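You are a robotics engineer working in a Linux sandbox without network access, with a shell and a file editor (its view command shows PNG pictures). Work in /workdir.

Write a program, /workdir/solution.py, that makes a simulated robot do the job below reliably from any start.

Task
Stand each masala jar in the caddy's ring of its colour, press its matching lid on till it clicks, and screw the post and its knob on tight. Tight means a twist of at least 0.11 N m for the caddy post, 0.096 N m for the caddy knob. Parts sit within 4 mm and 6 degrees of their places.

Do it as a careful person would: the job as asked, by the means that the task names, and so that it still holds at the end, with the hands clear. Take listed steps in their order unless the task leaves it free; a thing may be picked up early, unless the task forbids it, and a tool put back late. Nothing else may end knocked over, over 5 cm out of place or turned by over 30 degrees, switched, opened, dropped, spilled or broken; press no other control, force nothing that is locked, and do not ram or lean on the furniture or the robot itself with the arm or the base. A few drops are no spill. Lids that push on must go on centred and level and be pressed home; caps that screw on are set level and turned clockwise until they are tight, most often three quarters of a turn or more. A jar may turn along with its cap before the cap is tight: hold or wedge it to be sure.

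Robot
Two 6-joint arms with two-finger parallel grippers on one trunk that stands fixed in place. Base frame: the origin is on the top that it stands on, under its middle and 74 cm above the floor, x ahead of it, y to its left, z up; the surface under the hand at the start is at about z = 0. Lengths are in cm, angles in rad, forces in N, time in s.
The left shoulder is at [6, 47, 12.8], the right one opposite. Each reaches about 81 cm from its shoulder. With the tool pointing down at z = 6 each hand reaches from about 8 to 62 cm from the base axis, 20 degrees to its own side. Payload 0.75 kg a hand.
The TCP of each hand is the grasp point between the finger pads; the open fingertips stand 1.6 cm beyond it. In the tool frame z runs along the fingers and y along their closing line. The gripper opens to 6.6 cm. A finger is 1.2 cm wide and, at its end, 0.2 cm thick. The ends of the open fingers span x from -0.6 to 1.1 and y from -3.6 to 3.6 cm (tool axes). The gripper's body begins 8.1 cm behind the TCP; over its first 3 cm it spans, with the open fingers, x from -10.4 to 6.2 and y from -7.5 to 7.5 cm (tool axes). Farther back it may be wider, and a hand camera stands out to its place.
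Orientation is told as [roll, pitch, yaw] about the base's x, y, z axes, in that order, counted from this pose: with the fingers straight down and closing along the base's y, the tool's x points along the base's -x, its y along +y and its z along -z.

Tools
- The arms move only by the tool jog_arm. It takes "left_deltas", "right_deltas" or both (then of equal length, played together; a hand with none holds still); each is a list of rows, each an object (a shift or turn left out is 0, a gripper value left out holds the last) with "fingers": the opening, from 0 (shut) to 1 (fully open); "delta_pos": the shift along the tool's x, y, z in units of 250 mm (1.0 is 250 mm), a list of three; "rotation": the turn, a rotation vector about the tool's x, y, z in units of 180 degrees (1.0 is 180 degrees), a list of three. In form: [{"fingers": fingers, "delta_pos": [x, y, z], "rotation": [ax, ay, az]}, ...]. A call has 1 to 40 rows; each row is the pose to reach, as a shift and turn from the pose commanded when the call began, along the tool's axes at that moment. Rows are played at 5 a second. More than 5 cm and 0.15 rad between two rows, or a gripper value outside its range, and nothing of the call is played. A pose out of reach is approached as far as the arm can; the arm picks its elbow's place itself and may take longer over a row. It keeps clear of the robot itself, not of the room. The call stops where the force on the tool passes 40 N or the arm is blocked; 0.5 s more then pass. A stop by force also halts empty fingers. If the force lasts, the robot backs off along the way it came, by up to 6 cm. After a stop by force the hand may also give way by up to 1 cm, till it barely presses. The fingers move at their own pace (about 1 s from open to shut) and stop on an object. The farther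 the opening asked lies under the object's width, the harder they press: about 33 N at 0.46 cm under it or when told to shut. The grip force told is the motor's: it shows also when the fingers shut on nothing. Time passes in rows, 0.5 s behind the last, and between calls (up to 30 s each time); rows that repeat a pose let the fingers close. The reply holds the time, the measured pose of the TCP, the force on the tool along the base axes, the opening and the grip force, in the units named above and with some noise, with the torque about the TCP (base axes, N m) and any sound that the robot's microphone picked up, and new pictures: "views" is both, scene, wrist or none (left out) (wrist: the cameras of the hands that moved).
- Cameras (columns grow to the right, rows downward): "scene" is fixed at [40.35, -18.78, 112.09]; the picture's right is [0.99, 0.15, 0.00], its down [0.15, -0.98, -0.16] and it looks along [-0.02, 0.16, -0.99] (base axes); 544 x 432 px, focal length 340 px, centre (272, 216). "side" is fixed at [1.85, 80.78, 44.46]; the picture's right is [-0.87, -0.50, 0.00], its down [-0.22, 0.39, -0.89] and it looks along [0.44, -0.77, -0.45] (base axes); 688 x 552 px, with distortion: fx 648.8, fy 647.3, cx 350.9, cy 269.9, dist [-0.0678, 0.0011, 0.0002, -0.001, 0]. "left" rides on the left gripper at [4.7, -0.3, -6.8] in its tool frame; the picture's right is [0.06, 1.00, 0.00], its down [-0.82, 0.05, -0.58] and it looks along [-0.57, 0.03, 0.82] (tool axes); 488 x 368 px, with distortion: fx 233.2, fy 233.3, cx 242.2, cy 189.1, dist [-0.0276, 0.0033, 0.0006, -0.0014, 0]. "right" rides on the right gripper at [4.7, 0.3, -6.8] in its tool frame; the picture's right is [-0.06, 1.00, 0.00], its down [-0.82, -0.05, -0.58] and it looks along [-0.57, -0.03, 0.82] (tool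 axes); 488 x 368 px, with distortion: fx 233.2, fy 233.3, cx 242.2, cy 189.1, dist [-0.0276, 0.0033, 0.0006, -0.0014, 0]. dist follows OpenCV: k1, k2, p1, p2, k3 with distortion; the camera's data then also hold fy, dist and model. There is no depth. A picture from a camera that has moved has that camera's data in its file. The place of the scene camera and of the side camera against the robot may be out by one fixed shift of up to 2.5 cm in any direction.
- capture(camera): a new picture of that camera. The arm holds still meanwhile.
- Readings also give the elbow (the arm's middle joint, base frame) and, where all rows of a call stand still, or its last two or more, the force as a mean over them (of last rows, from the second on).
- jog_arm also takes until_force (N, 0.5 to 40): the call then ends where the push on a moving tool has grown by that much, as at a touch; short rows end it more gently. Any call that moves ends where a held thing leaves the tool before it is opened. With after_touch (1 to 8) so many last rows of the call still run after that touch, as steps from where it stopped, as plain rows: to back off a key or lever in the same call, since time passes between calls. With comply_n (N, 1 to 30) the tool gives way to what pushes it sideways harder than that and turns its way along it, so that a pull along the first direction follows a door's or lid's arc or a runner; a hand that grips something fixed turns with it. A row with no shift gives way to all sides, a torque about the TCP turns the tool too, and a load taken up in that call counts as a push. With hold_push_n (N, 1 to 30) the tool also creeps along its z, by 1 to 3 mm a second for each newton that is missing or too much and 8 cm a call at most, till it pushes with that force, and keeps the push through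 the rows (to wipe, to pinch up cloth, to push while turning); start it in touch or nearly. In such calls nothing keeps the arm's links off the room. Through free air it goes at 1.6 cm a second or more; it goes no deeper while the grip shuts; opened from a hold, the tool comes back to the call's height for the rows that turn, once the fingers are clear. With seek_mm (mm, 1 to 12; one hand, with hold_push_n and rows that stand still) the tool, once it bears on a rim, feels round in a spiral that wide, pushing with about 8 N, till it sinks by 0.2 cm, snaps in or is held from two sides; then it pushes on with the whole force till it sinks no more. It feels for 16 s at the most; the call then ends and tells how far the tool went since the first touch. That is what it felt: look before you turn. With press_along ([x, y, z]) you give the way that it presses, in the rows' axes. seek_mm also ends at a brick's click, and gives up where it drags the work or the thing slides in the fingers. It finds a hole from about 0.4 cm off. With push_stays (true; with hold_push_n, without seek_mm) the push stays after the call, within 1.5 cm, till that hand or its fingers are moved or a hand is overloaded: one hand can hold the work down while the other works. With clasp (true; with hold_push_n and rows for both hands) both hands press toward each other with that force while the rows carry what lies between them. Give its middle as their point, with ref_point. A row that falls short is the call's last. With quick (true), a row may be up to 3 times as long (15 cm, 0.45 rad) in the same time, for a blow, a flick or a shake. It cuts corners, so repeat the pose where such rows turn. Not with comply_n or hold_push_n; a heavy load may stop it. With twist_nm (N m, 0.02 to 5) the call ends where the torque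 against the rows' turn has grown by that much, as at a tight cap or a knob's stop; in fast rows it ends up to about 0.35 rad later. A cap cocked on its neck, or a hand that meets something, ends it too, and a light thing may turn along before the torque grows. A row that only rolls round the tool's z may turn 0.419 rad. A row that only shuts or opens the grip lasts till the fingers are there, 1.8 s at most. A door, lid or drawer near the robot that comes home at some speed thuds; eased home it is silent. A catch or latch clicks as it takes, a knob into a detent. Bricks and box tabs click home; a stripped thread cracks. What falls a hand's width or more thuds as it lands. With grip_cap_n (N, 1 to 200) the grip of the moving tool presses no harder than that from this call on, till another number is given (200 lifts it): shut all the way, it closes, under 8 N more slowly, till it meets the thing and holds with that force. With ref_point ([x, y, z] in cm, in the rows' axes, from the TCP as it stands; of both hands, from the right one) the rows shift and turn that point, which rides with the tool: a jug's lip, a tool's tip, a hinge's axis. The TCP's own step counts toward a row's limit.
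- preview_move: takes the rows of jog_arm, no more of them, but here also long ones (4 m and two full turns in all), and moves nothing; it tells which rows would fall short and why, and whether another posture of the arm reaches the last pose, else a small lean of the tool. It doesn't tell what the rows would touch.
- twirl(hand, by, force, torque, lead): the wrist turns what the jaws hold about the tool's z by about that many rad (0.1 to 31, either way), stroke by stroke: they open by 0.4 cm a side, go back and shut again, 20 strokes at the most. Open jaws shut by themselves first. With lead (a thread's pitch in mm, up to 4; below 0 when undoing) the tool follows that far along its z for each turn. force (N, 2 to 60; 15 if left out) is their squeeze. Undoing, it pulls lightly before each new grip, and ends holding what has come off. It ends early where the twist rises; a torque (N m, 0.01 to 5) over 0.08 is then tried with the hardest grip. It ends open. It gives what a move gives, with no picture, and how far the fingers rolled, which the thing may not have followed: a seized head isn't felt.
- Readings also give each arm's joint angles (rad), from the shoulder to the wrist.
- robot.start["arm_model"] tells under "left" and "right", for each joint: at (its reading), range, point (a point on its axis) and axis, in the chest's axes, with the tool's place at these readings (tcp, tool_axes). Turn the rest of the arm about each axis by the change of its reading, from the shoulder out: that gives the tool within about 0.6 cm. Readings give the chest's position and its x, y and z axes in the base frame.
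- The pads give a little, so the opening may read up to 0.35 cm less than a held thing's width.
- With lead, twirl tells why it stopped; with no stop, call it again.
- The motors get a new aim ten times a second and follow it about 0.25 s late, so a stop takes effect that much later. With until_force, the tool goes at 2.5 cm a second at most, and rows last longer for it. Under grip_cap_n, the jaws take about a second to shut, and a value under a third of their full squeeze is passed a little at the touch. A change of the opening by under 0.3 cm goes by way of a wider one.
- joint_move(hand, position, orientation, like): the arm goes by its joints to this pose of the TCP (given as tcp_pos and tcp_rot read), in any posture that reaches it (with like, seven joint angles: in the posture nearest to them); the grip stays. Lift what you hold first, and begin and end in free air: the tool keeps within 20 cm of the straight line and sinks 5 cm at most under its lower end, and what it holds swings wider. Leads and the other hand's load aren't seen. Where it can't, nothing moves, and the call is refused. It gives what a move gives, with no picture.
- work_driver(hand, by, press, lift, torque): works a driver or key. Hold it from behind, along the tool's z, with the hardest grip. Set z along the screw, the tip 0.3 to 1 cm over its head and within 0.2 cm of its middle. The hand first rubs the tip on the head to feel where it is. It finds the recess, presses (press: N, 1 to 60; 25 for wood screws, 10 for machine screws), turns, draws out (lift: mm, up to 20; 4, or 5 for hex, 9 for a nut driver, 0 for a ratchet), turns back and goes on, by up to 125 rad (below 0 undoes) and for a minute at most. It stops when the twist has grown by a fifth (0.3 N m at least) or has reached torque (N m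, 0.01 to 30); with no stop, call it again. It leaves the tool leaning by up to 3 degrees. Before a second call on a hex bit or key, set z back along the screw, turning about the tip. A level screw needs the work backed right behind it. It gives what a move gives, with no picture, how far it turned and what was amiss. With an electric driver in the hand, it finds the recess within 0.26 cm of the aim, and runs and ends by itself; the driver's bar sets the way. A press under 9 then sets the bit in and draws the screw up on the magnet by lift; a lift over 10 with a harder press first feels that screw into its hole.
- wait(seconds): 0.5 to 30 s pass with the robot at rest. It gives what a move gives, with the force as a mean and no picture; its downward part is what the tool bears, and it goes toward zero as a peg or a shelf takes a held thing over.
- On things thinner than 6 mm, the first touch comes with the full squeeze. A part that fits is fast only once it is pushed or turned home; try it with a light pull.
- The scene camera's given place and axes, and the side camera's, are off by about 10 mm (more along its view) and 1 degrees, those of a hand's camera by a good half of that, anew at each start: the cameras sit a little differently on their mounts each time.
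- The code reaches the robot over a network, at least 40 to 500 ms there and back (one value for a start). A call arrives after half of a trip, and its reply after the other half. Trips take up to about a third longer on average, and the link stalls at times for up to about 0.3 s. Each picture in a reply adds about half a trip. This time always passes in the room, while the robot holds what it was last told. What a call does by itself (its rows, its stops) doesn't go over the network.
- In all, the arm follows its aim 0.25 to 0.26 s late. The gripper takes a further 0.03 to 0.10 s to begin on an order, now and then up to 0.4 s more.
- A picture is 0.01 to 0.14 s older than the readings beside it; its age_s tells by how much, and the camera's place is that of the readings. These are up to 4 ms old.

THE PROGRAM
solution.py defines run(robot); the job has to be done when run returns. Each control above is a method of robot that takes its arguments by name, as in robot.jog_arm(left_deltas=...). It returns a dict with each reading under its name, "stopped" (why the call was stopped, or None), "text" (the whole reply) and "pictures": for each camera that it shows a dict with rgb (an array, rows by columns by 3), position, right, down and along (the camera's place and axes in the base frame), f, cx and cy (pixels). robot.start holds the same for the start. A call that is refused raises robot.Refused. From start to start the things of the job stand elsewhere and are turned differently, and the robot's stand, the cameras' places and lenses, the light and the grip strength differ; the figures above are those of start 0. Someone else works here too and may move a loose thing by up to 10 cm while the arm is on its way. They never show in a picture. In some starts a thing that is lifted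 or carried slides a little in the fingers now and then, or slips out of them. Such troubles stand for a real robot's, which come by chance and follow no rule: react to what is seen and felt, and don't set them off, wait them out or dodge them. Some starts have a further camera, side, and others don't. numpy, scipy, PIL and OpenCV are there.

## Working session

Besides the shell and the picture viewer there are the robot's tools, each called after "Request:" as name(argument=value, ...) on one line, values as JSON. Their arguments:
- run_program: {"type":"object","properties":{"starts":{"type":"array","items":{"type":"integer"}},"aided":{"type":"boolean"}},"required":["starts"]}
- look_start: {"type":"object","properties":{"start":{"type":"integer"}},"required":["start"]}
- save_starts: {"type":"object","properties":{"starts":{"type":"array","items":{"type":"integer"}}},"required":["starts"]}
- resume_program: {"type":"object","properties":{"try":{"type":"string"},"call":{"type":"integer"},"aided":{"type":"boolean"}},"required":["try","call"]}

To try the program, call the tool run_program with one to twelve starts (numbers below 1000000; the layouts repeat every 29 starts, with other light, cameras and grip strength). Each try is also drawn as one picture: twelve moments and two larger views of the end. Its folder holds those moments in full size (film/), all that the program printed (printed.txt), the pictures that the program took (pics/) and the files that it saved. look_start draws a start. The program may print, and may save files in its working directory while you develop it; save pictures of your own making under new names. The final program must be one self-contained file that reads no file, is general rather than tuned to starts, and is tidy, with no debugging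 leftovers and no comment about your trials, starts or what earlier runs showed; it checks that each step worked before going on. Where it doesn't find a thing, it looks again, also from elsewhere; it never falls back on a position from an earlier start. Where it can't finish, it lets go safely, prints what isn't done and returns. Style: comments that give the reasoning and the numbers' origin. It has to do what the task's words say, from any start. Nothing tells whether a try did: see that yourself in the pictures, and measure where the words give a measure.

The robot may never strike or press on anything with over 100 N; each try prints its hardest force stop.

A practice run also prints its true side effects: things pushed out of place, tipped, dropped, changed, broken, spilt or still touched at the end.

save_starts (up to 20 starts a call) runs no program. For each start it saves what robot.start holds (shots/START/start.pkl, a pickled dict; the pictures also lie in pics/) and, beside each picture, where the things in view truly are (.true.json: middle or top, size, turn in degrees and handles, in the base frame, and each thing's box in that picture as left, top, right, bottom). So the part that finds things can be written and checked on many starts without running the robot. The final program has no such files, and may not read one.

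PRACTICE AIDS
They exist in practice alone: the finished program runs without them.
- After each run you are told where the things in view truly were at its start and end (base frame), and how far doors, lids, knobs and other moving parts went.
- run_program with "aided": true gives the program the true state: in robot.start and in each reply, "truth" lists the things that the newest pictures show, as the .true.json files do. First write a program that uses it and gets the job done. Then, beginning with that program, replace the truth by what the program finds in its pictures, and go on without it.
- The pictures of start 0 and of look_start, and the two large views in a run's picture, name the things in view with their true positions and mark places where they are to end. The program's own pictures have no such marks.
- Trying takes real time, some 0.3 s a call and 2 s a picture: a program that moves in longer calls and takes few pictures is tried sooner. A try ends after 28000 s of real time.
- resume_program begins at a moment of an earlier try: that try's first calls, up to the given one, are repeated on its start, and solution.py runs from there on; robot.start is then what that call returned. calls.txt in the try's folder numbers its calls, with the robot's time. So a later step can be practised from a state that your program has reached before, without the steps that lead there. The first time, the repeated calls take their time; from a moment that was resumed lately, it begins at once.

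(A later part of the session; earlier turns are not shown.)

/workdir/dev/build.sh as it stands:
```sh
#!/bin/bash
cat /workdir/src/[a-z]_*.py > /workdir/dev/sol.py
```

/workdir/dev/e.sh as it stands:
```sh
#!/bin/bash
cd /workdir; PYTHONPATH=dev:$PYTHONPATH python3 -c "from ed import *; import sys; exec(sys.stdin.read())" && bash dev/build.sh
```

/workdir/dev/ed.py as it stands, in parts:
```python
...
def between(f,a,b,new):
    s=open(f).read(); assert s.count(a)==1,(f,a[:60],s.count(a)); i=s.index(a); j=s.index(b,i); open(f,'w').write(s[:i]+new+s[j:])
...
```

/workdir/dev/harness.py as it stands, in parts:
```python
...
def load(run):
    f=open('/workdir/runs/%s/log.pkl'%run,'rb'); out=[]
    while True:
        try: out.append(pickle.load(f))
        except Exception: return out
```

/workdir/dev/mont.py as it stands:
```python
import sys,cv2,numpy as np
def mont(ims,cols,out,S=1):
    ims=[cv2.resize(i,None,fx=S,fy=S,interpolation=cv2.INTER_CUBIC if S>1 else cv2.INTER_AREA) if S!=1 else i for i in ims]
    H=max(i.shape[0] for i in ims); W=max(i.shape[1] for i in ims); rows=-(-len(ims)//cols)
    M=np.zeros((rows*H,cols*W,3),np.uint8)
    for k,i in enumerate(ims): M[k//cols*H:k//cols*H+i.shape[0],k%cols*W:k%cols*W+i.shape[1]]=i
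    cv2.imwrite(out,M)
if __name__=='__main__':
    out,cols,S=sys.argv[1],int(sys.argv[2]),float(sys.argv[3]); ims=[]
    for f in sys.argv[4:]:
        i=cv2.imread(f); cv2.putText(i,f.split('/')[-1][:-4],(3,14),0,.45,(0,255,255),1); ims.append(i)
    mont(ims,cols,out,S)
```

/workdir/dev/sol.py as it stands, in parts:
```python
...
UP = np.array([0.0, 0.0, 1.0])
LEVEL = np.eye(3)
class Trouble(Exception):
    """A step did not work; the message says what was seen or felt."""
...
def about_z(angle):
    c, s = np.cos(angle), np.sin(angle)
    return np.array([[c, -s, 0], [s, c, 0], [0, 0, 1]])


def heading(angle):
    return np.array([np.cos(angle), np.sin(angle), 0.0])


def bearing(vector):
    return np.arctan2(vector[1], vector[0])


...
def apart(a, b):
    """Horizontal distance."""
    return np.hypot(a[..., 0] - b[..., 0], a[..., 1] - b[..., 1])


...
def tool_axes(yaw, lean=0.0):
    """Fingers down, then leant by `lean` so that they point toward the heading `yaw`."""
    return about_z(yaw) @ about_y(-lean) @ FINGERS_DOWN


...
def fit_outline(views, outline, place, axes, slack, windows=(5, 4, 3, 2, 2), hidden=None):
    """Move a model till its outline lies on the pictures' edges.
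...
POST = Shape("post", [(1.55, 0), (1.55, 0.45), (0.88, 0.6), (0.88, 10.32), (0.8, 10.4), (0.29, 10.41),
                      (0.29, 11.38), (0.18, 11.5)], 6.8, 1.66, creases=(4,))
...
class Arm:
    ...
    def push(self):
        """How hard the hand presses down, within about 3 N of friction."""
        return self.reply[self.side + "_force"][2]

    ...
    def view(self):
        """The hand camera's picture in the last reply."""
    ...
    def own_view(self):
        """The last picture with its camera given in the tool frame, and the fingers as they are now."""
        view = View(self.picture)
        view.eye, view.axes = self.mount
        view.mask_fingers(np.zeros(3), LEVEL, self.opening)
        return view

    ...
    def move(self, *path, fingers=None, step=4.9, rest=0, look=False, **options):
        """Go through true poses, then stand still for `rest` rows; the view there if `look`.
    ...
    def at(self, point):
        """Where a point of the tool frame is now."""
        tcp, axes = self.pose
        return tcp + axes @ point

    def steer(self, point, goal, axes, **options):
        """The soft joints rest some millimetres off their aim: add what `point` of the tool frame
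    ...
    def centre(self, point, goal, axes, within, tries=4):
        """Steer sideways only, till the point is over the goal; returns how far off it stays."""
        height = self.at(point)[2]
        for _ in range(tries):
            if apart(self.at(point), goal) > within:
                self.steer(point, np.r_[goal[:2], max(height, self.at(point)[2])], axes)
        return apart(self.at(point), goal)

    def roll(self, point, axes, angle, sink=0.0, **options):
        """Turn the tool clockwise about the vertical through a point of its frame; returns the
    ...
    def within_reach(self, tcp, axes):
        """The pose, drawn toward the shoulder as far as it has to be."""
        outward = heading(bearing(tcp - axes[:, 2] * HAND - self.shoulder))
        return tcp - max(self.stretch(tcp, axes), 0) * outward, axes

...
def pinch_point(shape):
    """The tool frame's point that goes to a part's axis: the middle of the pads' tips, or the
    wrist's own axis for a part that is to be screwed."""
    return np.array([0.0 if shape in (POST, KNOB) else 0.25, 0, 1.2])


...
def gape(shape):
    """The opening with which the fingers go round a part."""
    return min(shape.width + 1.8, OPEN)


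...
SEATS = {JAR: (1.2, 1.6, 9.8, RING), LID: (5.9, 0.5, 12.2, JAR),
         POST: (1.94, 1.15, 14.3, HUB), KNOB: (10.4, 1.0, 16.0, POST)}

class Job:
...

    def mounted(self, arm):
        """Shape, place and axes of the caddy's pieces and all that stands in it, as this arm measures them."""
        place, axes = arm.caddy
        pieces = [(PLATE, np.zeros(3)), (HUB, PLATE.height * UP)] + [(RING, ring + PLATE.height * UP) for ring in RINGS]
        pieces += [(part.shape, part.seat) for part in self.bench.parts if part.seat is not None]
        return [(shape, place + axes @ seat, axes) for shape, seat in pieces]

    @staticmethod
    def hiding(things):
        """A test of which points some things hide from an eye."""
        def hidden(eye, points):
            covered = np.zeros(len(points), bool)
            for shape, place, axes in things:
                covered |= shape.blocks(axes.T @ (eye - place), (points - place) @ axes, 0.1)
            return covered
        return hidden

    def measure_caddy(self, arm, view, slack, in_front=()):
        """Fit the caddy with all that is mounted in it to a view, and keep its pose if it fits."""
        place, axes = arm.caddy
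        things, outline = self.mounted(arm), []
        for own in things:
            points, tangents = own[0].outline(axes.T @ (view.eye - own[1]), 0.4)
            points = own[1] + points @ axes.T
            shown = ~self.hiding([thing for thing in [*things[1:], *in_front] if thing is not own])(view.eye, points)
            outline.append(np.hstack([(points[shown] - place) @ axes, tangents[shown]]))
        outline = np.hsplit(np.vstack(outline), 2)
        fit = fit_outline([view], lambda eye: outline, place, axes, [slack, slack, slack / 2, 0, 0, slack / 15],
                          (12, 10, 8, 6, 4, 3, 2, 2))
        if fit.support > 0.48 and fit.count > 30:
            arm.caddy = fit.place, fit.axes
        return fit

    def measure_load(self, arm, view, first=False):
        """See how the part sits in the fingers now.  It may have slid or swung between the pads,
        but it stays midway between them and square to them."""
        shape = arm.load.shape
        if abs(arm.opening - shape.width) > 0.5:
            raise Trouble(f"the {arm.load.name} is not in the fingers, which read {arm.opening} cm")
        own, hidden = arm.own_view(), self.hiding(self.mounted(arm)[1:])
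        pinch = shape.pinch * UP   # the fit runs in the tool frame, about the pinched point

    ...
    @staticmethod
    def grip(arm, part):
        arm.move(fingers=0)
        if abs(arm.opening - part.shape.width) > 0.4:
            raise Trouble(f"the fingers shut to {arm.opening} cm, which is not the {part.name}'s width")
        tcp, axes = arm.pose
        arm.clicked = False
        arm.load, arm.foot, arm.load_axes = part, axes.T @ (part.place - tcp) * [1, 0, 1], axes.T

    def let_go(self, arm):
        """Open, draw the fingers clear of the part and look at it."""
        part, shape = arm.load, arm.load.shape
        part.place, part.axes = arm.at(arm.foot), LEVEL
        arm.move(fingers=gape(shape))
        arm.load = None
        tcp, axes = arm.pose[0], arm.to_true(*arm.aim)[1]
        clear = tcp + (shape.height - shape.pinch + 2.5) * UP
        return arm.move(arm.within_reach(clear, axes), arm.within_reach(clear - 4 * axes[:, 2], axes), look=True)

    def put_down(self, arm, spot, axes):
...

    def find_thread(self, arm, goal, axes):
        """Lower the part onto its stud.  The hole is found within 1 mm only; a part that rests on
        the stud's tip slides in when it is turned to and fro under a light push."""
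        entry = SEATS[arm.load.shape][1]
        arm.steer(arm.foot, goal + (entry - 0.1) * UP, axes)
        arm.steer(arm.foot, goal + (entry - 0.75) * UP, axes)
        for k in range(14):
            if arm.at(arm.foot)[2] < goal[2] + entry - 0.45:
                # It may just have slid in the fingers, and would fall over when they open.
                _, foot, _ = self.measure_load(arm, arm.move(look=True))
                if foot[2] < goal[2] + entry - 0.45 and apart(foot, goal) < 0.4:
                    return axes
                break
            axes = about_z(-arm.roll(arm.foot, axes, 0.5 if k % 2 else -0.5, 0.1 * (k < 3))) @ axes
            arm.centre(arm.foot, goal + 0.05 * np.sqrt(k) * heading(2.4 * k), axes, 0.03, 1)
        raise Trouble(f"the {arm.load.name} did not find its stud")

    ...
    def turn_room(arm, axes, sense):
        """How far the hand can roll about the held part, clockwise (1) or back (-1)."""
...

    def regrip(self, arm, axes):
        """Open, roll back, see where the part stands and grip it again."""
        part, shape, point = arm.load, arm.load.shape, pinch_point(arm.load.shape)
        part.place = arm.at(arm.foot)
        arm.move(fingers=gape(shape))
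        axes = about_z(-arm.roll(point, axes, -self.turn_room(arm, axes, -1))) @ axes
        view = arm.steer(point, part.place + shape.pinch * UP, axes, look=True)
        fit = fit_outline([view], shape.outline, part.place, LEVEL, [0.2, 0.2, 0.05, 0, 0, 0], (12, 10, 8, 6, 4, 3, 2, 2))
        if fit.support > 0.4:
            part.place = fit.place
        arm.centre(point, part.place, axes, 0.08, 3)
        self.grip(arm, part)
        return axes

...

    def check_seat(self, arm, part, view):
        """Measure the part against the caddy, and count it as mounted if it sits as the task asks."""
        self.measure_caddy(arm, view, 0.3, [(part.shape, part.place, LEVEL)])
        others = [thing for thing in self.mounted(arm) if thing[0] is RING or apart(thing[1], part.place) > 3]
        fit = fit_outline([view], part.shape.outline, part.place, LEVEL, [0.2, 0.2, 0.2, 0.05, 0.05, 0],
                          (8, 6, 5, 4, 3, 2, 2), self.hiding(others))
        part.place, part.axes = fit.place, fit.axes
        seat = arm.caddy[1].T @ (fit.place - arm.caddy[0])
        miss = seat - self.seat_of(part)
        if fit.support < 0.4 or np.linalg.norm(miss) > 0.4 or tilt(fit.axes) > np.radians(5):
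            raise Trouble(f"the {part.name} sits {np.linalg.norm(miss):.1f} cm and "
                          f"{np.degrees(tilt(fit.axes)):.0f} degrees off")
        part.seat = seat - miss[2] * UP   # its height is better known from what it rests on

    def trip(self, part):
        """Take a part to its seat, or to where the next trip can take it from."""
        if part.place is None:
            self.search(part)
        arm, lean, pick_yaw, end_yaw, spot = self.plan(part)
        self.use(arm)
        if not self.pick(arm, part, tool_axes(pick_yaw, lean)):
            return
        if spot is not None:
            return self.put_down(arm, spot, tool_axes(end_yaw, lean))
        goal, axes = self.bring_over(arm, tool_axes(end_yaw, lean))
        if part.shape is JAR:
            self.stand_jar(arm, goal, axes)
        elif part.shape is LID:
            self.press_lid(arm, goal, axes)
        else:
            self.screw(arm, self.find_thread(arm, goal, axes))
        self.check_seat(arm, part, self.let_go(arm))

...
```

View /tmp/m.png

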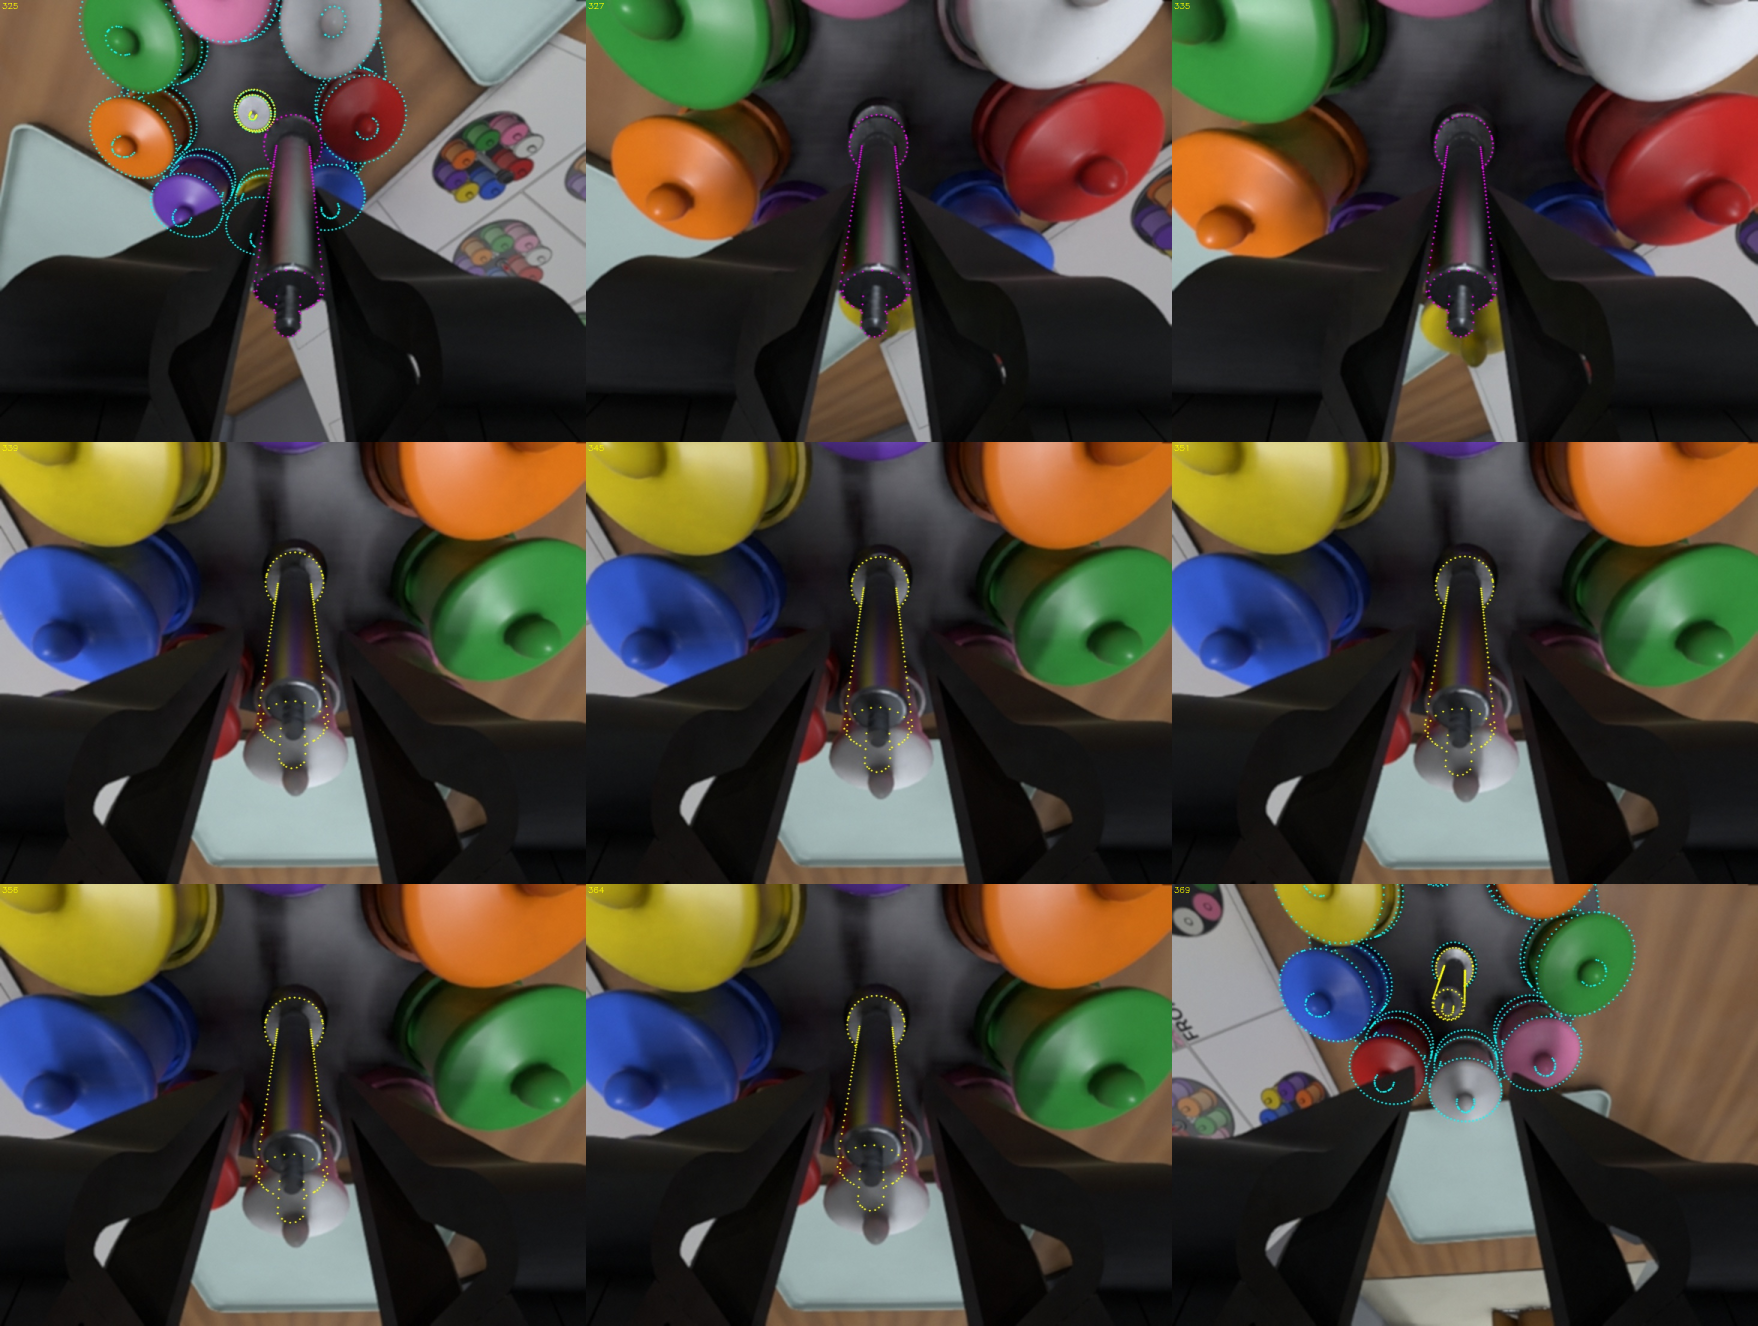

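```bash
cd /workdir; cat > dev/t17.py <<'EOF'
from watch import *
from dv import *
run='023_start8'
L={e['n']:e for e in load(run)}
job=pickle.load(open('/workdir/runs/021_start8/state_318.pkl','rb')); arm=job.arms[0]
print(arm.caddy[0])
for n in (339,345,351,356,364,369):
    arm.reply=L[n]; v=arm.view()
    job.measure_caddy(arm,v,0.3,[(POST,arm.caddy[0]+2*UP,LEVEL)])
    f=fit_outline([v],POST.outline,arm.caddy[0]+2*UP,LEVEL,[.2,.2,.2,0,0,0],(12,10,8,6,4,3,2,2))
    print(n,f.place,arm.caddy[0],f.place-arm.caddy[0],f.support,10*f.spread[:3])
EOF
python3 dev/t17.py
```

```text
[36.655  3.022 -0.012]
339 [36.655  3.03   2.229] [36.67   3.031  0.127] [-0.015 -0.001  2.101] 0.6986301369863014 [0.029 0.115 0.128]
345 [36.629  3.032  2.142] [36.643  3.03   0.132] [-0.013  0.001  2.009] 0.7172413793103448 [0.029 0.13  0.136]
351 [36.637  3.059  2.033] [36.649  3.021  0.106] [-0.012  0.038  1.928] 0.6689655172413793 [0.03  0.135 0.136]
356 [36.639  3.045  1.948] [36.656  2.994  0.124] [-0.017  0.051  1.825] 0.696551724137931 [0.029 0.138 0.133]
364 [36.65   3.021  1.898] [36.663  3.01   0.108] [-0.013  0.01   1.789] 0.625 [0.031 0.146 0.147]
369 [36.639  2.925  2.471] [36.711  3.035  0.175] [-0.072 -0.109  2.296] 0.825503355704698 [0.074 0.158 0.6  ]
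```

```bash
cd /workdir; dev/e.sh <<'EOF'
sub(G,"POST: (1.94, 1.15, 14.3, HUB), KNOB: (10.4, 1.0, 16.0, POST)}","POST: (1.79, 1.3, 14.3, HUB), KNOB: (10.4, 1.1, 16.0, POST)}")
between(G,"    def find_thread(self","    @staticmethod\n    def turn_room",'''    @staticmethod
    def bear_down(arm, over, axes, floor):
        """Lower the held part in steps of about 4 N till it bears 5 N, or has passed the floor.
        Without such a push the joints' friction lets the hand wander 8 mm up and down."""
        for _ in range(6):
            if arm.push < 5 and arm.at(arm.foot)[2] > floor:
                arm.steer(arm.foot, np.r_[over[:2], arm.at(arm.foot)[2] - 0.5], axes)

    def find_thread(self, arm, goal, axes):
        """Lower the part onto its stud.  The hole is found within 1 mm only; a part that rests on
        the stud's tip slides in when it is turned to and fro under a light push."""
        sunk = goal[2] + SEATS[arm.load.shape][1] - 0.45
        for k in range(14):
            over = goal + 0.05 * np.sqrt(k) * heading(2.4 * k)   # a sunflower spiral, 1.8 mm wide
            arm.centre(arm.foot, over, axes, 0.06, 1)
            self.bear_down(arm, over, axes, sunk)
            if arm.at(arm.foot)[2] < sunk:
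                self.bear_down(arm, arm.at(arm.foot), axes, goal[2] - 0.3)
                # It may just have slid in the fingers, and would fall over when they open.
                _, foot, _ = self.measure_load(arm, arm.move(look=True))
                if foot[2] < sunk and apart(foot, goal) < 0.4 and arm.push > 2:
                    return axes
                break
            axes = about_z(-arm.roll(arm.foot, axes, 0.5 if k % 2 else -0.5)) @ axes
        raise Trouble(f"the {arm.load.name} did not find its stud")

''')
between(G,"    def regrip(self","    def check_seat",'''    def regrip(self, arm, goal, axes):
        """Open, roll back, see where the part stands and grip it again.

        The grip doubles as a slipping clutch at some 0.2 N m: all of it on the thin post,
        17 N on the knob, which is twice as thick.
        """
        part, shape, point = arm.load, arm.load.shape, pinch_point(arm.load.shape)
        arm.move(fingers=gape(shape))
        axes = about_z(-arm.roll(point, axes, -self.turn_room(arm, axes, -1))) @ axes
        part.place = goal + 0.15 * UP   # the thread is 3 mm long
        view = arm.steer(point, part.place + shape.pinch * UP, axes, look=True)
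        fit = fit_outline([view], shape.outline, part.place, LEVEL, [0.2, 0.2, 0.2, 0, 0, 0], (12, 10, 8, 6, 4, 3, 2, 2))
        if fit.support < 0.4:
            arm.load = None
            raise Trouble(f"the {part.name} does not stand on its stud")
        part.place = fit.place
        arm.centre(point, part.place, axes, 0.08, 3)
        self.grip(arm, part, **{"grip_cap_n": 17} if shape is KNOB else {})
        return axes

    def screw(self, arm, goal, axes, planned):
        """Turn the part home, stroke by stroke, then creep on till it is tight.

        The first grip has the tilt that the part needs to be upright; later ones are as planned.
        """
        turned, straighten = 0, about_z(bearing(axes[:, 1]) - bearing(planned[:, 1])) @ planned @ axes.T
        while turned < 45:
            if self.turn_room(arm, axes, 1) < 0.8:
                axes = self.regrip(arm, goal, about_z(bearing(axes[:, 1]) - bearing(planned[:, 1])) @ planned)
                self.bear_down(arm, arm.at(arm.foot), axes, goal[2] - 0.3) if turned < 2 else None
            room = self.turn_room(arm, axes, 1)
            angle = arm.roll(arm.foot, axes, room, room / (2 * np.pi) * 0.1, twist_nm=0.1)
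            axes, turned = about_z(-angle) @ axes, turned + angle
            print(round(turned, 2), angle < room, round(arm.twist, 3), arm.at(arm.foot), arm.reply[arm.side + "_force"])
            if angle < room or arm.twist > 0.1:
                if self.turn_room(arm, axes, 1) < 0.8:
                    axes = self.regrip(arm, goal, axes)
                twists = []
                for _ in range(8):
                    axes = about_z(-arm.roll(arm.foot, axes, 0.1)) @ axes
                    twists.append(arm.twist)
                    if twists[-1] > 0.19:
                        break
                print(np.round(twists, 3))
                if max(twists) > 0.16:
                    return
        raise Trouble(f"the {arm.load.name} turns without getting tight")

''')
sub(G,'''    def grip(arm, part):
        arm.move(fingers=0)''','''    def grip(arm, part, grip_cap_n=200):
        arm.move(fingers=0, grip_cap_n=grip_cap_n)''')
sub(G,'''self.grip(arm, part, **{"grip_cap_n": 17} if shape is KNOB else {})''','''self.grip(arm, part, 17 if shape is KNOB else 200)''')
sub(G,'''        arm.move(fingers=gape(shape))
        arm.load = None
''','''        threaded = shape in (POST, KNOB)   # their height shows best from between the fingers
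        close = arm.move(fingers=gape(shape), look=threaded)
        arm.load = None
''')
sub(G,'''        return arm.move(arm.within_reach(clear, axes), arm.within_reach(clear - 4 * axes[:, 2], axes), look=True)''',
'''        return arm.move(arm.within_reach(clear, axes), arm.within_reach(clear - 4 * axes[:, 2], axes),
                        look=not threaded) or close''')
sub(G,"self.screw(arm, self.find_thread(arm, goal, axes))","self.screw(arm, goal, self.find_thread(arm, goal, axes), tool_axes(end_yaw, lean))")
EOF
```

```text
(no output)
```

Request:
resume_program(try="021_start8", call=318, aided=true)

```text
start 8: the program crashed; ended at 668 s after 47 calls; force stops 0; side effects: none; picture: runs/024_start8/film.png
truly, at the start (base frame, cm): spice caddy middle [37.1, 3.5, 1.5], turned -92.0 degrees; masala jar middle [37.1, -17.5, 3.6], turned -90.0 degrees; masala jar middle [46.9, 24.5, 3.6], turned -50.0 degrees; masala jar middle [13.6, 28.4, 3.2], turned 63.0 degrees; masala jar middle [48.8, -27.3, 3.6], turned 123.0 degrees; masala jar middle [42.7, 54.1, 3.2], turned 113.0 degrees; masala jar middle [56.5, -41.4, 3.2], turned 58.0 degrees; masala jar middle [37.3, 43.3, 3.6], turned 172.0 degrees; masala jar middle [46.9, -17.5, 3.6], turned -170.0 degrees; masala jar lid middle [27.2, 29.4, 1.9], turned -31.0 degrees; masala jar lid middle [7.2, -29.2, 1.5], turned 118.0 degrees; masala jar lid middle [27.3, -36.5, 1.9], turned -90.0 degrees; masala jar lid middle [32.4, 52.5, 1.5], turned 7.0 degrees; masala jar lid middle [37.0, -36.3, 1.9], turned -134.0 degrees; masala jar lid middle [27.3, 43.5, 1.9], turned -90.0 degrees; masala jar lid middle [27.9, -20.4, 1.9], turned 1.0 degrees
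truly, at the end (base frame, cm): spice caddy middle [37.0, 3.5, 1.5], turned -92.0 degrees; masala jar middle [46.2, 3.1, 4.4], turned -83.0 degrees; masala jar middle [43.3, -3.1, 4.4], turned -110.0 degrees; masala jar middle [36.7, -5.5, 4.4], turned 112.0 degrees; masala jar middle [30.4, -2.7, 4.4], turned -129.0 degrees; masala jar middle [27.9, 3.8, 4.4], turned 42.0 degrees; masala jar middle [30.9, 10.0, 4.4], turned 108.0 degrees; masala jar middle [37.5, 12.6, 4.4], turned 130.0 degrees; masala jar middle [43.6, 9.7, 4.4], turned -92.0 degrees; masala jar lid middle [46.1, 3.1, 8.7], turned -42.0 degrees; masala jar lid middle [43.3, -3.1, 8.6], turned -155.0 degrees; masala jar lid middle [36.7, -5.5, 8.6], turned -60.0 degrees; masala jar lid middle [30.4, -2.6, 8.7], turned -68.0 degrees; masala jar lid middle [27.9, 3.8, 8.6], turned -82.0 degrees; masala jar lid middle [30.9, 10.0, 8.6], turned -137.0 degrees; masala jar lid middle [37.5, 12.6, 8.7], turned 113.0 degrees
blue jar True 318
yellow jar True 318
red jar True 318
purple jar True 318
orange jar True 318
green jar True 318
white jar True 318
pink jar True 318
blue lid True 318
yellow lid True 318
red lid True 318
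purple lid True 318
orange lid True 318
green lid True 318
white lid True 318
pink lid True 318
2.4 False 0.001 [36.464  3.231  2.122] [-3.9, 3.8, -7.8]
7.4 False 0.081 [36.215  3.465  2.08 ] [-0.5, 1.4, 0.3]
7.82 True -0.02 [35.697  2.646  2.813] [2.4, -3.5, 3.0]
[0.151 0.12  0.082 0.153 0.154 0.131 0.173 0.153]
Traceback (most recent call last):
  File "solution.py", line 7, in run
    if part.seat is None: job.trip(part)
                          ~~~~~~~~^^^^^^
  File "/workdir/dev/watch.py", line 41, in g
    try: r=f(self,*a,**k)
           ~^^^^^^^^^^^^^
  File "/workdir/dev/sol.py", line 1359, in trip
    self.check_seat(arm, part, self.let_go(arm))
    ~~~~~~~~~~~~~~~^^^^^^^^^^^^^^^^^^^^^^^^^^^^^
  File "/workdir/dev/watch.py", line 41, in g
    try: r=f(self,*a,**k)
           ~^^^^^^^^^^^^^
  File "/workdir/dev/sol.py", line 1338, in check_seat
    raise Trouble(f"the {part.name} sits {np.linalg.norm(miss):.1f} cm and "
sol.Trouble: the post sits 0.8 cm and 3 degrees off
```

```bash
cd /workdir; tail -n +9 runs/024_start8/detail.txt | cut -c1-200; sed -n '11,70p' runs/024_start8/replies.txt | cut -c1-240; python3 dev/mont.py /tmp/m.png 2 0.8 $(ls runs/024_start8/ov/*.jpg | tail -n +5)
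```

```text
  [323] steer r -0.00 t -0.06 z 0.01 ang 0.007 F [0.7, -0.2, 0.8]
  width 1.66 grip 32.8
[324 t=589.8] bring_over left 
  [325] load: d [0.11  0.07  0.014] turn [-0.259  1.161  0.   ] foot [0.175 0.07  7.843] at [38.759  6.241 14.418]
  [325] fit measure_caddy: d [-0.014  0.006  0.289] turn [0.    0.    0.152] sup 0.61 n 411 sd [0.036 0.046 0.126]
  [325] fit bring_over: d [-0.022  0.042 -0.02 ] turn [ 0. -0.  0.] sup 0.80 n 78 sd [0.089 0.123 0.291]
  [327] steer r -0.01 t 0.13 z -0.33 ang 0.005 F [6.2, -8.4, 0.4]
  [327] load: d [-0.016 -0.063  0.137] turn [ 0.493 -0.039 -0.   ] foot [0.16  0.007 7.98 ] at [36.679  3.097  3.997]
  [328] steer r -0.04 t 0.08 z 0.03 ang 0.009 F [5.0, -9.9, -0.2]
  [329] steer r -0.03 t 0.08 z 0.00 ang 0.009 F [1.7, -2.7, -2.7]
  [330] steer r -0.03 t 0.08 z 0.03 ang 0.009 F [1.5, -1.6, -1.6]
  [331] steer r -0.03 t 0.08 z 0.05 ang 0.008 F [1.2, -2.3, -2.7]
  [332] steer r -0.00 t -0.03 z 0.07 ang 0.007 F [-1.0, 1.0, -4.0]
[332 t=607.1] find_thread left  
  [333] steer r 0.12 t -0.04 z 0.34 ang 0.008 F [4.8, -5.3, 0.2]
  [334] steer r -0.03 t -0.04 z -0.26 ang 0.007 F [5.8, -6.9, -0.4]
  [335] steer r 0.05 t -0.04 z 0.26 ang 0.008 F [5.7, -6.5, -0.6]
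  [336] steer r -0.02 t -0.00 z 0.08 ang 0.008 F [3.8, -5.8, 0.5]
  [337] steer r 0.12 t -0.03 z 0.21 ang 0.012 F [4.7, -7.1, 5.0]
  [338] load: d [ 0.302  0.028 -0.03 ] turn [-0.231  2.21   0.   ] foot [0.462 0.035 7.95 ] at [36.509  3.159  2.097]
[338 t=612.8] screw left   
  [342] steer r -0.17 t 0.01 z 0.26 ang 0.012 F [-3.5, 5.0, 0.4]
  [342] fit regrip: d [-0.369  0.371 -0.058] turn [ 0.  0. -0.] sup 0.62 n 88 sd [0.032 0.122 0.126]
  [343] steer r 0.23 t 0.05 z -0.41 ang 0.011 F [2.4, -3.0, 1.0]
  [344] steer r 0.07 t -0.02 z -0.65 ang 0.009 F [3.8, -6.6, 0.4]
  [349] steer r -0.17 t -0.10 z 0.28 ang 0.005 F [-4.9, 6.2, -0.5]
  [349] fit regrip: d [-0.271 -0.38   0.604] turn [-0. -0. -0.] sup 0.40 n 58 sd [0.034 0.135 0.163]
  [350] steer r -0.06 t 0.33 z 0.07 ang 0.007 F [-5.2, 6.9, -1.8]
  [351] steer r 0.10 t -0.03 z -0.07 ang 0.007 F [-4.9, 6.1, 0.1]
  [352] steer r 0.11 t -0.05 z -0.02 ang 0.007 F [-2.1, 2.8, 0.3]
[365 t=667.7] check_seat left post 
  [365] fit measure_caddy: d [ 0.027  0.076 -0.286] turn [-0.     0.    -0.254] sup 0.38 n 142 sd [0.034 0.037 0.069]
  [365] fit check_seat: d [ 0.379  0.098 -0.677] turn [-0.851  3.223  0.   ] sup 0.45 n 64 sd [0.132 0.12  0.165]
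  TROUBLE in check_seat the post sits 0.8 cm and 3 degrees off
  TROUBLE in trip the post sits 0.8 cm and 3 degrees off
328 t=603.6 bring_over jog_arm {'left_deltas': 1} | [37.23, 3.59, 11.71] [0.024, -0.016, -0.923] F[5.0, -9.9, -0.2] T[0.07, 0.09, 0.02] w1.65 g32.7 | 
329 t=604.5 bring_over jog_arm {'left_deltas': 1} | [37.23, 3.59, 11.71] [0.024, -0.017, -0.923] F[1.7, -2.7, -2.7] T[-0.06, -0.01, 0.01] w1.65 g33.4 | 
330 t=605.4 bring_over jog_arm {'left_deltas': 1} | [37.23, 3.59, 11.74] [0.024, -0.017, -0.923] F[1.5, -1.6, -1.6] T[-0.08, 0.0, 0.01] w1.65 g32.9 | 
331 t=606.3 bring_over jog_arm {'left_deltas': 1} | [37.23, 3.59, 11.79] [0.025, -0.017, -0.921] F[1.2, -2.3, -2.7] T[-0.04, -0.01, 0.02] w1.65 g33.0 | 
332 t=607.1 bring_over jog_arm {'left_deltas': 1} | [37.14, 3.51, 11.86] [0.025, -0.019, -0.922] F[-1.0, 1.0, -4.0] T[-0.13, -0.07, -0.01] w1.65 g33.2 | 
333 t=608.0 find_thread jog_arm {'left_deltas': 1} | [37.19, 3.44, 11.7] [0.024, -0.024, -0.921] F[4.8, -5.3, 0.2] T[0.08, 0.14, -0.03] w1.65 g32.1 | 
334 t=608.9 find_thread jog_arm {'left_deltas': 1} | [37.12, 3.53, 10.94] [0.025, -0.019, -0.921] F[5.8, -6.9, -0.4] T[0.1, 0.08, 0.03] w1.65 g33.2 | 
335 t=609.8 find_thread jog_arm {'left_deltas': 1} | [37.15, 3.5, 10.7] [0.024, -0.024, -0.923] F[5.7, -6.5, -0.6] T[0.08, 0.09, 0.02] w1.65 g33.0 | 
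336 t=610.6 find_thread jog_arm {'left_deltas': 1} | [37.12, 3.52, 10.28] [0.025, -0.026, -0.924] F[3.8, -5.8, 0.5] T[0.11, 0.1, 0.04] w1.65 g32.8 | 
337 t=611.5 find_thread jog_arm {'left_deltas': 1} | [37.15, 3.42, 9.99] [0.025, -0.031, -0.923] F[4.7, -7.1, 5.0] T[0.14, 0.14, 0.01] w1.68 g32.7 | 
338 t=612.8 find_thread jog_arm {'left_deltas': 3, 'views': 'wrist'} | [37.15, 3.42, 9.99] [0.025, -0.031, -0.923] F[4.4, -6.8, 3.4] T[0.16, 0.12, 0.0] w1.68 g33.3 | 
339 t=619.5 screw jog_arm {'left_deltas': 17, 'twist_nm': 0.1} | [36.74, 3.87, 10.0] [-0.01, -0.003, 2.971] F[-3.9, 3.8, -7.8] T[-0.1, -0.08, 0.0] w1.68 g32.5 | 
340 t=621.0 screw jog_arm {'left_deltas': 1} | [36.73, 3.86, 10.0] [-0.01, -0.003, 2.971] F[-1.2, 2.8, -0.3] T[0.06, -0.04, 0.03] w3.45 g0.0 | 
341 t=628.5 screw jog_arm {'left_deltas': 34} | [36.75, 3.9, 10.29] [0.0, -0.014, 1.572] F[-3.7, 4.6, -1.9] T[-0.16, -0.02, -0.04] w3.45 g0.1 | 
342 t=629.8 screw jog_arm {'left_deltas': 3, 'views': 'wrist'} | [37.06, 3.63, 10.41] [-0.018, -0.014, 1.583] F[-3.5, 5.0, 0.4] T[0.06, 0.09, 0.02] w3.45 g0.1 | 
343 t=630.9 screw jog_arm {'left_deltas': 1} | [36.96, 3.69, 10.0] [-0.017, -0.017, 1.583] F[2.4, -3.0, 1.0] T[0.11, 0.13, -0.01] w3.45 g0.1 | 
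344 t=631.8 screw jog_arm {'left_deltas': 1} | [36.8, 3.77, 9.77] [-0.019, -0.026, 1.583] F[3.8, -6.6, 0.4] T[0.08, 0.13, -0.03] w3.45 g0.0 | 
345 t=632.9 screw jog_arm {'left_deltas': 1, 'grip_cap_n': 200} | [36.78, 3.77, 9.78] [-0.019, -0.028, 1.583] F[2.8, -5.1, -0.5] T[-0.08, 0.03, -0.01] w1.69 g33.3 | 
346 t=640.6 screw jog_arm {'left_deltas': 35, 'twist_nm': 0.1} | [36.81, 3.85, 9.7] [-0.028, 0.012, 2.869] F[-0.5, 1.4, 0.3] T[0.05, -0.1, 0.08] w1.69 g32.7 | 
347 t=641.6 screw jog_arm {'left_deltas': 1} | [36.78, 3.84, 9.71] [-0.03, 0.014, 2.868] F[1.2, -2.1, 0.4] T[0.03, 0.04, 0.0] w3.45 g0.1 | 
348 t=649.2 screw jog_arm {'left_deltas': 34} | [36.83, 3.78, 9.89] [-0.021, -0.026, 1.476] F[1.8, -2.0, 0.5] T[0.02, 0.01, 0.02] w3.45 g0.0 | 
349 t=650.5 screw jog_arm {'left_deltas': 3, 'views': 'wrist'} | [36.96, 3.56, 10.43] [-0.024, -0.021, 1.477] F[-4.9, 6.2, -0.5] T[-0.08, -0.13, 0.0] w3.45 g0.0 | 
350 t=651.4 screw jog_arm {'left_deltas': 1} | [37.11, 3.34, 10.5] [-0.024, -0.019, 1.478] F[-5.2, 6.9, -1.8] T[-0.09, -0.11, 0.0] w3.45 g0.1 | 
351 t=652.3 screw jog_arm {'left_deltas': 1} | [36.91, 3.0, 10.43] [-0.024, -0.019, 1.478] F[-4.9, 6.1, 0.1] T[-0.12, -0.11, 0.0] w3.45 g0.1 | 
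352 t=653.2 screw jog_arm {'left_deltas': 1} | [36.9, 2.98, 10.41] [-0.024, -0.019, 1.478] F[-2.1, 2.8, 0.3] T[-0.02, -0.03, -0.01] w3.45 g0.1 | 
353 t=654.4 screw jog_arm {'left_deltas': 1, 'grip_cap_n': 200} | [36.62, 2.91, 10.02] [-0.021, -0.021, 1.475] F[2.2, -4.1, 1.5] T[0.09, 0.06, -0.05] w1.33 g32.7 | 
354 t=656.5 screw jog_arm {'left_deltas': 34, 'twist_nm': 0.1} | [36.14, 2.87, 10.02] [-0.004, -0.03, 1.051] F[1.2, -0.5, 1.5] T[0.03, -0.04, -0.07] w1.14 g32.8 | stopped in row 4 (left hand): the torque grew by the amount asked; the comman
355 t=657.3 screw jog_arm {'left_deltas': 1} | [36.16, 2.85, 10.01] [-0.005, -0.026, 1.068] F[2.4, -3.5, 3.0] T[0.18, -0.13, -0.02] w1.14 g33.3 | 
356 t=658.2 screw jog_arm {'left_deltas': 1} | [36.08, 2.89, 10.02] [0.0, -0.023, 0.985] F[0.5, -2.9, 4.3] T[0.15, -0.16, 0.15] w1.14 g32.8 | 
357 t=659.1 screw jog_arm {'left_deltas': 1} | [36.02, 2.93, 10.02] [0.007, -0.023, 0.885] F[-5.8, 5.2, -3.0] T[-0.28, -0.34, 0.11] w1.14 g32.5 | 
358 t=660.1 screw jog_arm {'left_deltas': 1} | [35.93, 3.0, 10.01] [0.01, -0.021, 0.781] F[-5.7, 5.5, 3.4] T[0.11, -0.12, 0.08] w1.13 g33.2 | 
359 t=661.0 screw jog_arm {'left_deltas': 1} | [35.92, 3.01, 10.01] [0.012, -0.021, 0.693] F[-4.8, 3.4, 2.3] T[-0.09, -0.11, 0.15] w1.13 g32.2 | 
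360 t=661.9 screw jog_arm {'left_deltas': 1} | [35.9, 3.02, 10.0] [0.012, -0.02, 0.591] F[-3.1, 0.5, 5.7] T[-0.04, -0.18, 0.15] w1.13 g32.7 | 
361 t=662.9 screw jog_arm {'left_deltas': 1} | [35.91, 3.05, 10.0] [0.016, -0.019, 0.489] F[-4.4, 3.1, 0.2] T[0.02, -0.04, 0.13] w1.1 g33.7 | 
362 t=663.8 screw jog_arm {'left_deltas': 1} | [35.92, 3.07, 10.01] [0.018, -0.017, 0.391] F[-2.9, 1.9, 4.6] T[0.03, -0.13, 0.17] w1.1 g33.5 | 
363 t=664.6 screw jog_arm {'left_deltas': 1} | [35.93, 3.1, 10.01] [0.017, -0.016, 0.293] F[-2.8, 1.1, 5.7] T[0.0, -0.13, 0.15] w1.1 g32.3 | 
364 t=666.3 screw jog_arm {'left_deltas': 3, 'views': 'wrist'} | [36.32, 3.07, 10.0] [0.007, -0.019, 0.274] F[2.6, -2.4, 0.2] T[0.11, 0.06, 0.0] w3.4 g0.1 | 
365 t=667.7 screw jog_arm {'left_deltas': 3} | [36.2, 3.3, 21.52] [-0.003, -0.022, 0.289] F[-3.9, 6.5, -2.2] T[-0.04, 0.01, -0.02] w3.4 g0.1 | 
```

View /tmp/m.png

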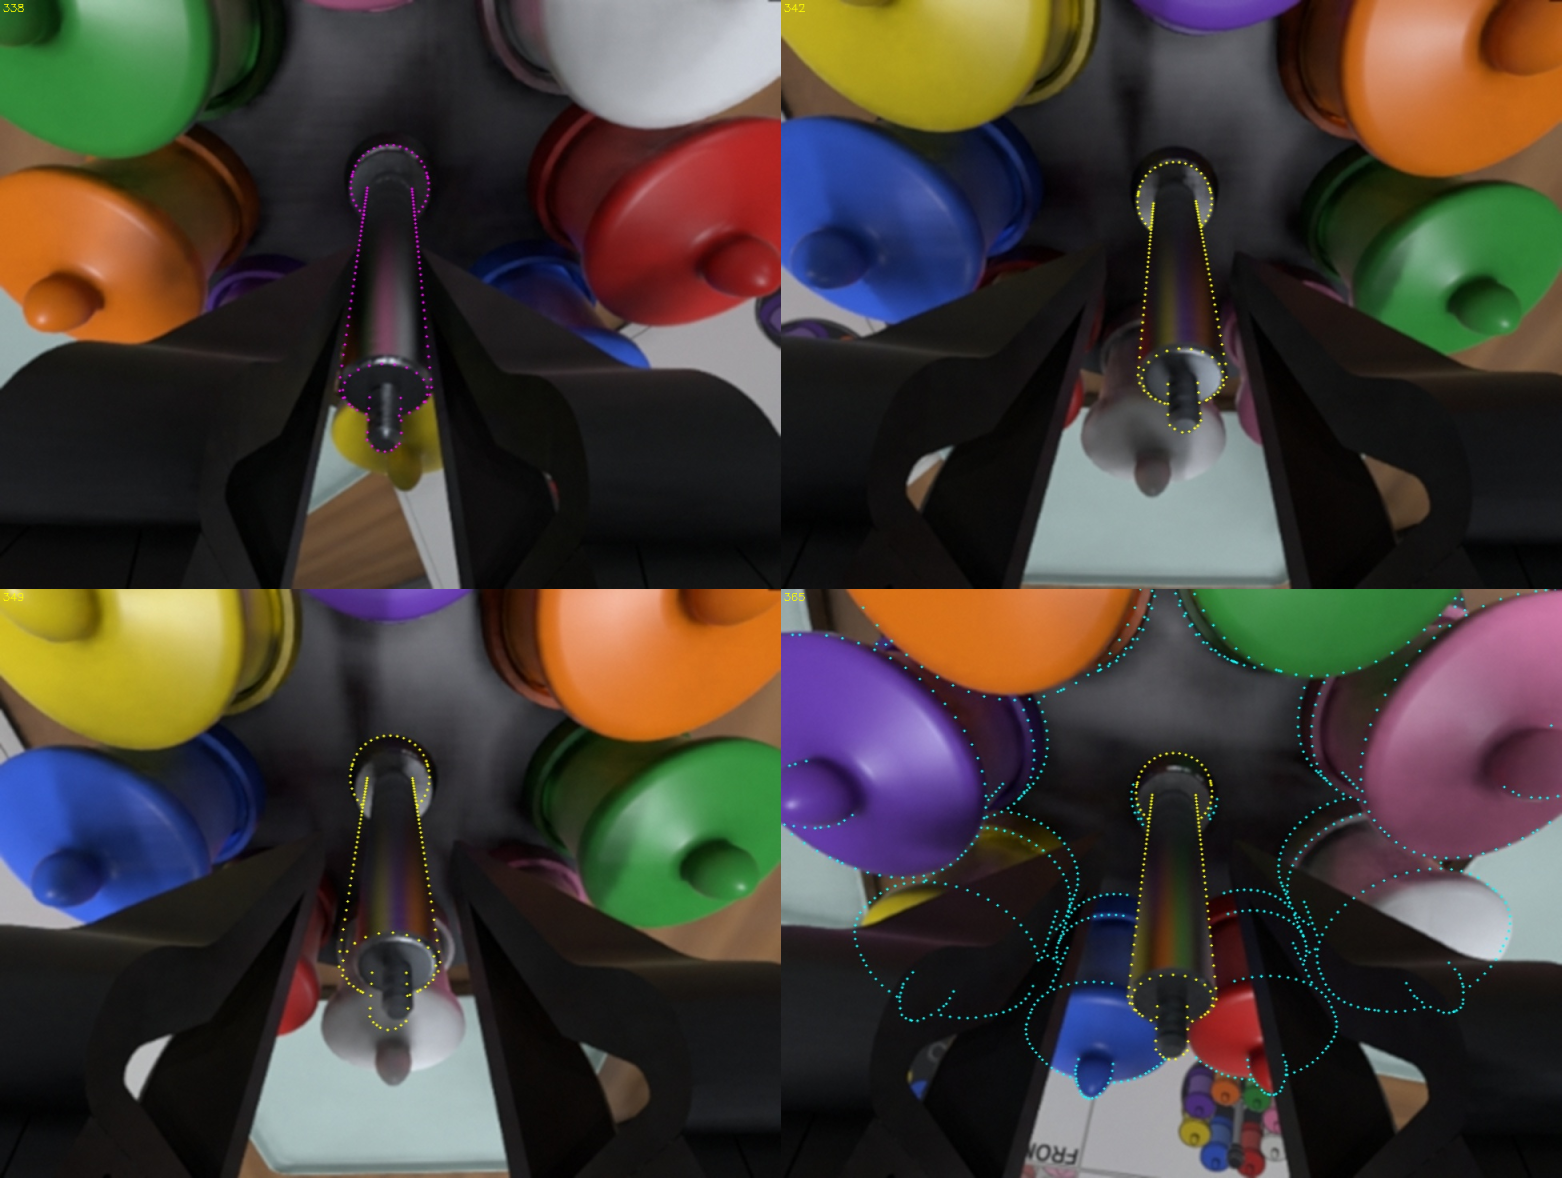

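```bash
cd /workdir; cat > dev/t18.py <<'EOF'
from watch import *
from dv import *
job=pickle.load(open('/workdir/runs/021_start8/state_318.pkl','rb')); arm=job.arms[0]
rng=np.random.default_rng(1)
for run,ns in (('023_start8',(339,351,364)),('024_start8',(342,349,364))):
  L={e['n']:e for e in load(run)}
  for n in ns:
    arm.reply=L[n]; v=arm.view(); p0=np.r_[arm.at(pinch_point(POST))[:2],2.1]
    t=time.time()
    R=[fit_outline([v],POST.outline,p0+s,LEVEL,[.2,.2,.2,0,0,0],(12,10,8,6,4,3,2,2)) for s in np.mgrid[-.6:.61:.3,-.6:.61:.3,-.3:.31:.3].reshape(3,-1).T]
    R.sort(key=lambda f:-f.support); b=R[0]
    good=[f for f in R if np.linalg.norm(f.place-b.place)<.08]; bad=[f for f in R if np.linalg.norm(f.place-b.place)>.15]
    arm.caddy=(np.r_[b.place[:2],0.1],arm.caddy[1]); c=job.measure_caddy(arm,v,0.3,[(POST,b.place,LEVEL)])
    print(run,n,b.place-p0,'sup %.2f..%.2f good %d/%d wrong %.2f'%(b.support,good[-1].support,len(good),len(R),bad[0].support),bad[0].place-b.place,'%.3f s'%((time.time()-t)/len(R)),'caddy %.2f'%c.support,b.place-c.place)
# top only, in hand
for run,ns in (('022_start8',(325,327,331)),('024_start8',(325,327,338)),('021_start8',(325,327))):
    L={e['n']:e for e in load(run)}; arm.reply=L[324]; tcp,ax=arm.pose; pinch=POST.pinch*UP; p,la=pinch_point(POST),ax.T
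    for n in ns:
        arm.reply=L[n]; v=arm.view(); own=arm.own_view()
        def outline(eye,low=-1):
            q,t=POST.outline(eye+pinch); k=q[:,2]>low; return (q-pinch)[k],t[k]
        if n==325 and run>'022': f=fit_outline([own],outline,p,la,[.3,.02,.3,.01,.1,0],(12,10,8,6,5,4,3,2,2)); p,la=f.place,f.axes
        top=lambda e:outline(e,10)
        f=fit_outline([own],top,p,la,[.01,.02,.01,.01,.003,0],(2,2)); 
        R=[fit_outline([own],top,p-s*v.tool[2],la,[.3,.02,.3,.01,.1,0],(12,10,8,6,5,4,3,2,2)) for s in np.arange(-1,5,.5)]
        R.sort(key=lambda f:-f.support)
        print(run,n,'stay %.2f n %d'%(f.support,f.count),[('%.2f'%r.support,np.round(r.place-p,2).tolist()) for r in R[:4]])
EOF
python3 dev/t18.py
```

```text
023_start8 339 [-0.123 -0.06   0.127] sup 0.72..0.68 good 29/75 wrong 0.57 [-0.004 -0.079 -0.3  ] 0.014 s caddy 0.54 [-0.015 -0.     2.104]
023_start8 351 [ 0.018  0.153 -0.076] sup 0.72..0.67 good 32/75 wrong 0.61 [-0.002 -0.061  0.272] 0.014 s caddy 0.53 [-0.016  0.047  1.922]
023_start8 364 [ 0.091 -0.006 -0.167] sup 0.67..0.57 good 27/75 wrong 0.57 [-0.001 -0.024  0.332] 0.014 s caddy 0.56 [-0.013 -0.025  1.821]
024_start8 342 [-0.281  0.236  0.048] sup 0.65..0.62 good 32/75 wrong 0.61 [ 0.012 -0.113  0.542] 0.015 s caddy 0.52 [-0.038  0.006  2.065]
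024_start8 349 [-0.188  0.323 -0.032] sup 0.70..0.64 good 29/75 wrong 0.58 [ 0.001 -0.048 -0.472] 0.014 s caddy 0.52 [-0.036  0.015  2.01 ]
024_start8 364 [0.628 0.32  0.064] sup 0.61..0.51 good 28/75 wrong 0.27 [-0.297 -0.049 -0.806] 0.013 s caddy 0.38 [-0.223 -0.107  2.161]
022_start8 325 stay 0.82 n 32 [('0.82', [-0.01, -0.0, 0.01]), ('0.79', [-0.01, -0.0, 0.01]), ('0.32', [-0.01, 0.01, 2.21]), ('0.31', [0.02, -0.03, 4.63])]
022_start8 327 stay 0.87 n 33 [('0.87', [0.02, 0.01, -0.0]), ('0.87', [-0.0, 0.01, 0.0]), ('0.48', [0.27, 0.02, 2.37]), ('0.47', [-0.06, 0.03, 3.6])]
022_start8 331 stay 0.87 n 33 [('0.89', [0.01, 0.01, 0.0]), ('0.87', [0.01, 0.01, -0.0]), ('0.46', [-0.1, 0.02, 2.52]), ('0.39', [0.23, 0.0, 1.69])]
024_start8 325 stay 0.81 n 30 [('0.81', [0.02, -0.0, 0.0]), ('0.81', [0.01, -0.0, 0.0]), ('0.39', [-0.01, -0.02, 4.71]), ('0.34', [-0.18, -0.01, 1.54])]
024_start8 327 stay 0.19 n 7 [('0.81', [0.04, 0.0, 0.12]), ('0.81', [0.03, 0.01, 0.12]), ('0.64', [0.19, 0.02, 2.43]), ('0.50', [0.27, 0.01, 1.62])]
024_start8 338 stay 0.41 n 15 [('0.79', [-0.02, -0.0, 0.14]), ('0.79', [-0.01, 0.0, 0.14]), ('0.49', [-0.04, 0.01, 1.89]), ('0.45', [0.14, 0.02, 2.83])]
021_start8 325 stay 0.08 n 3 [('0.84', [0.03, 0.0, 3.72]), ('0.84', [0.0, 0.0, 3.75]), ('0.84', [-0.06, 0.0, 3.83]), ('0.84', [-0.09, 0.0, 3.86])]
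021_start8 327 stay 0.16 n 6 [('0.82', [0.5, 0.01, 2.22]), ('0.78', [0.29, 0.02, 2.54]), ('0.69', [0.25, 0.02, 2.57]), ('0.69', [0.24, 0.03, 2.59])]
```

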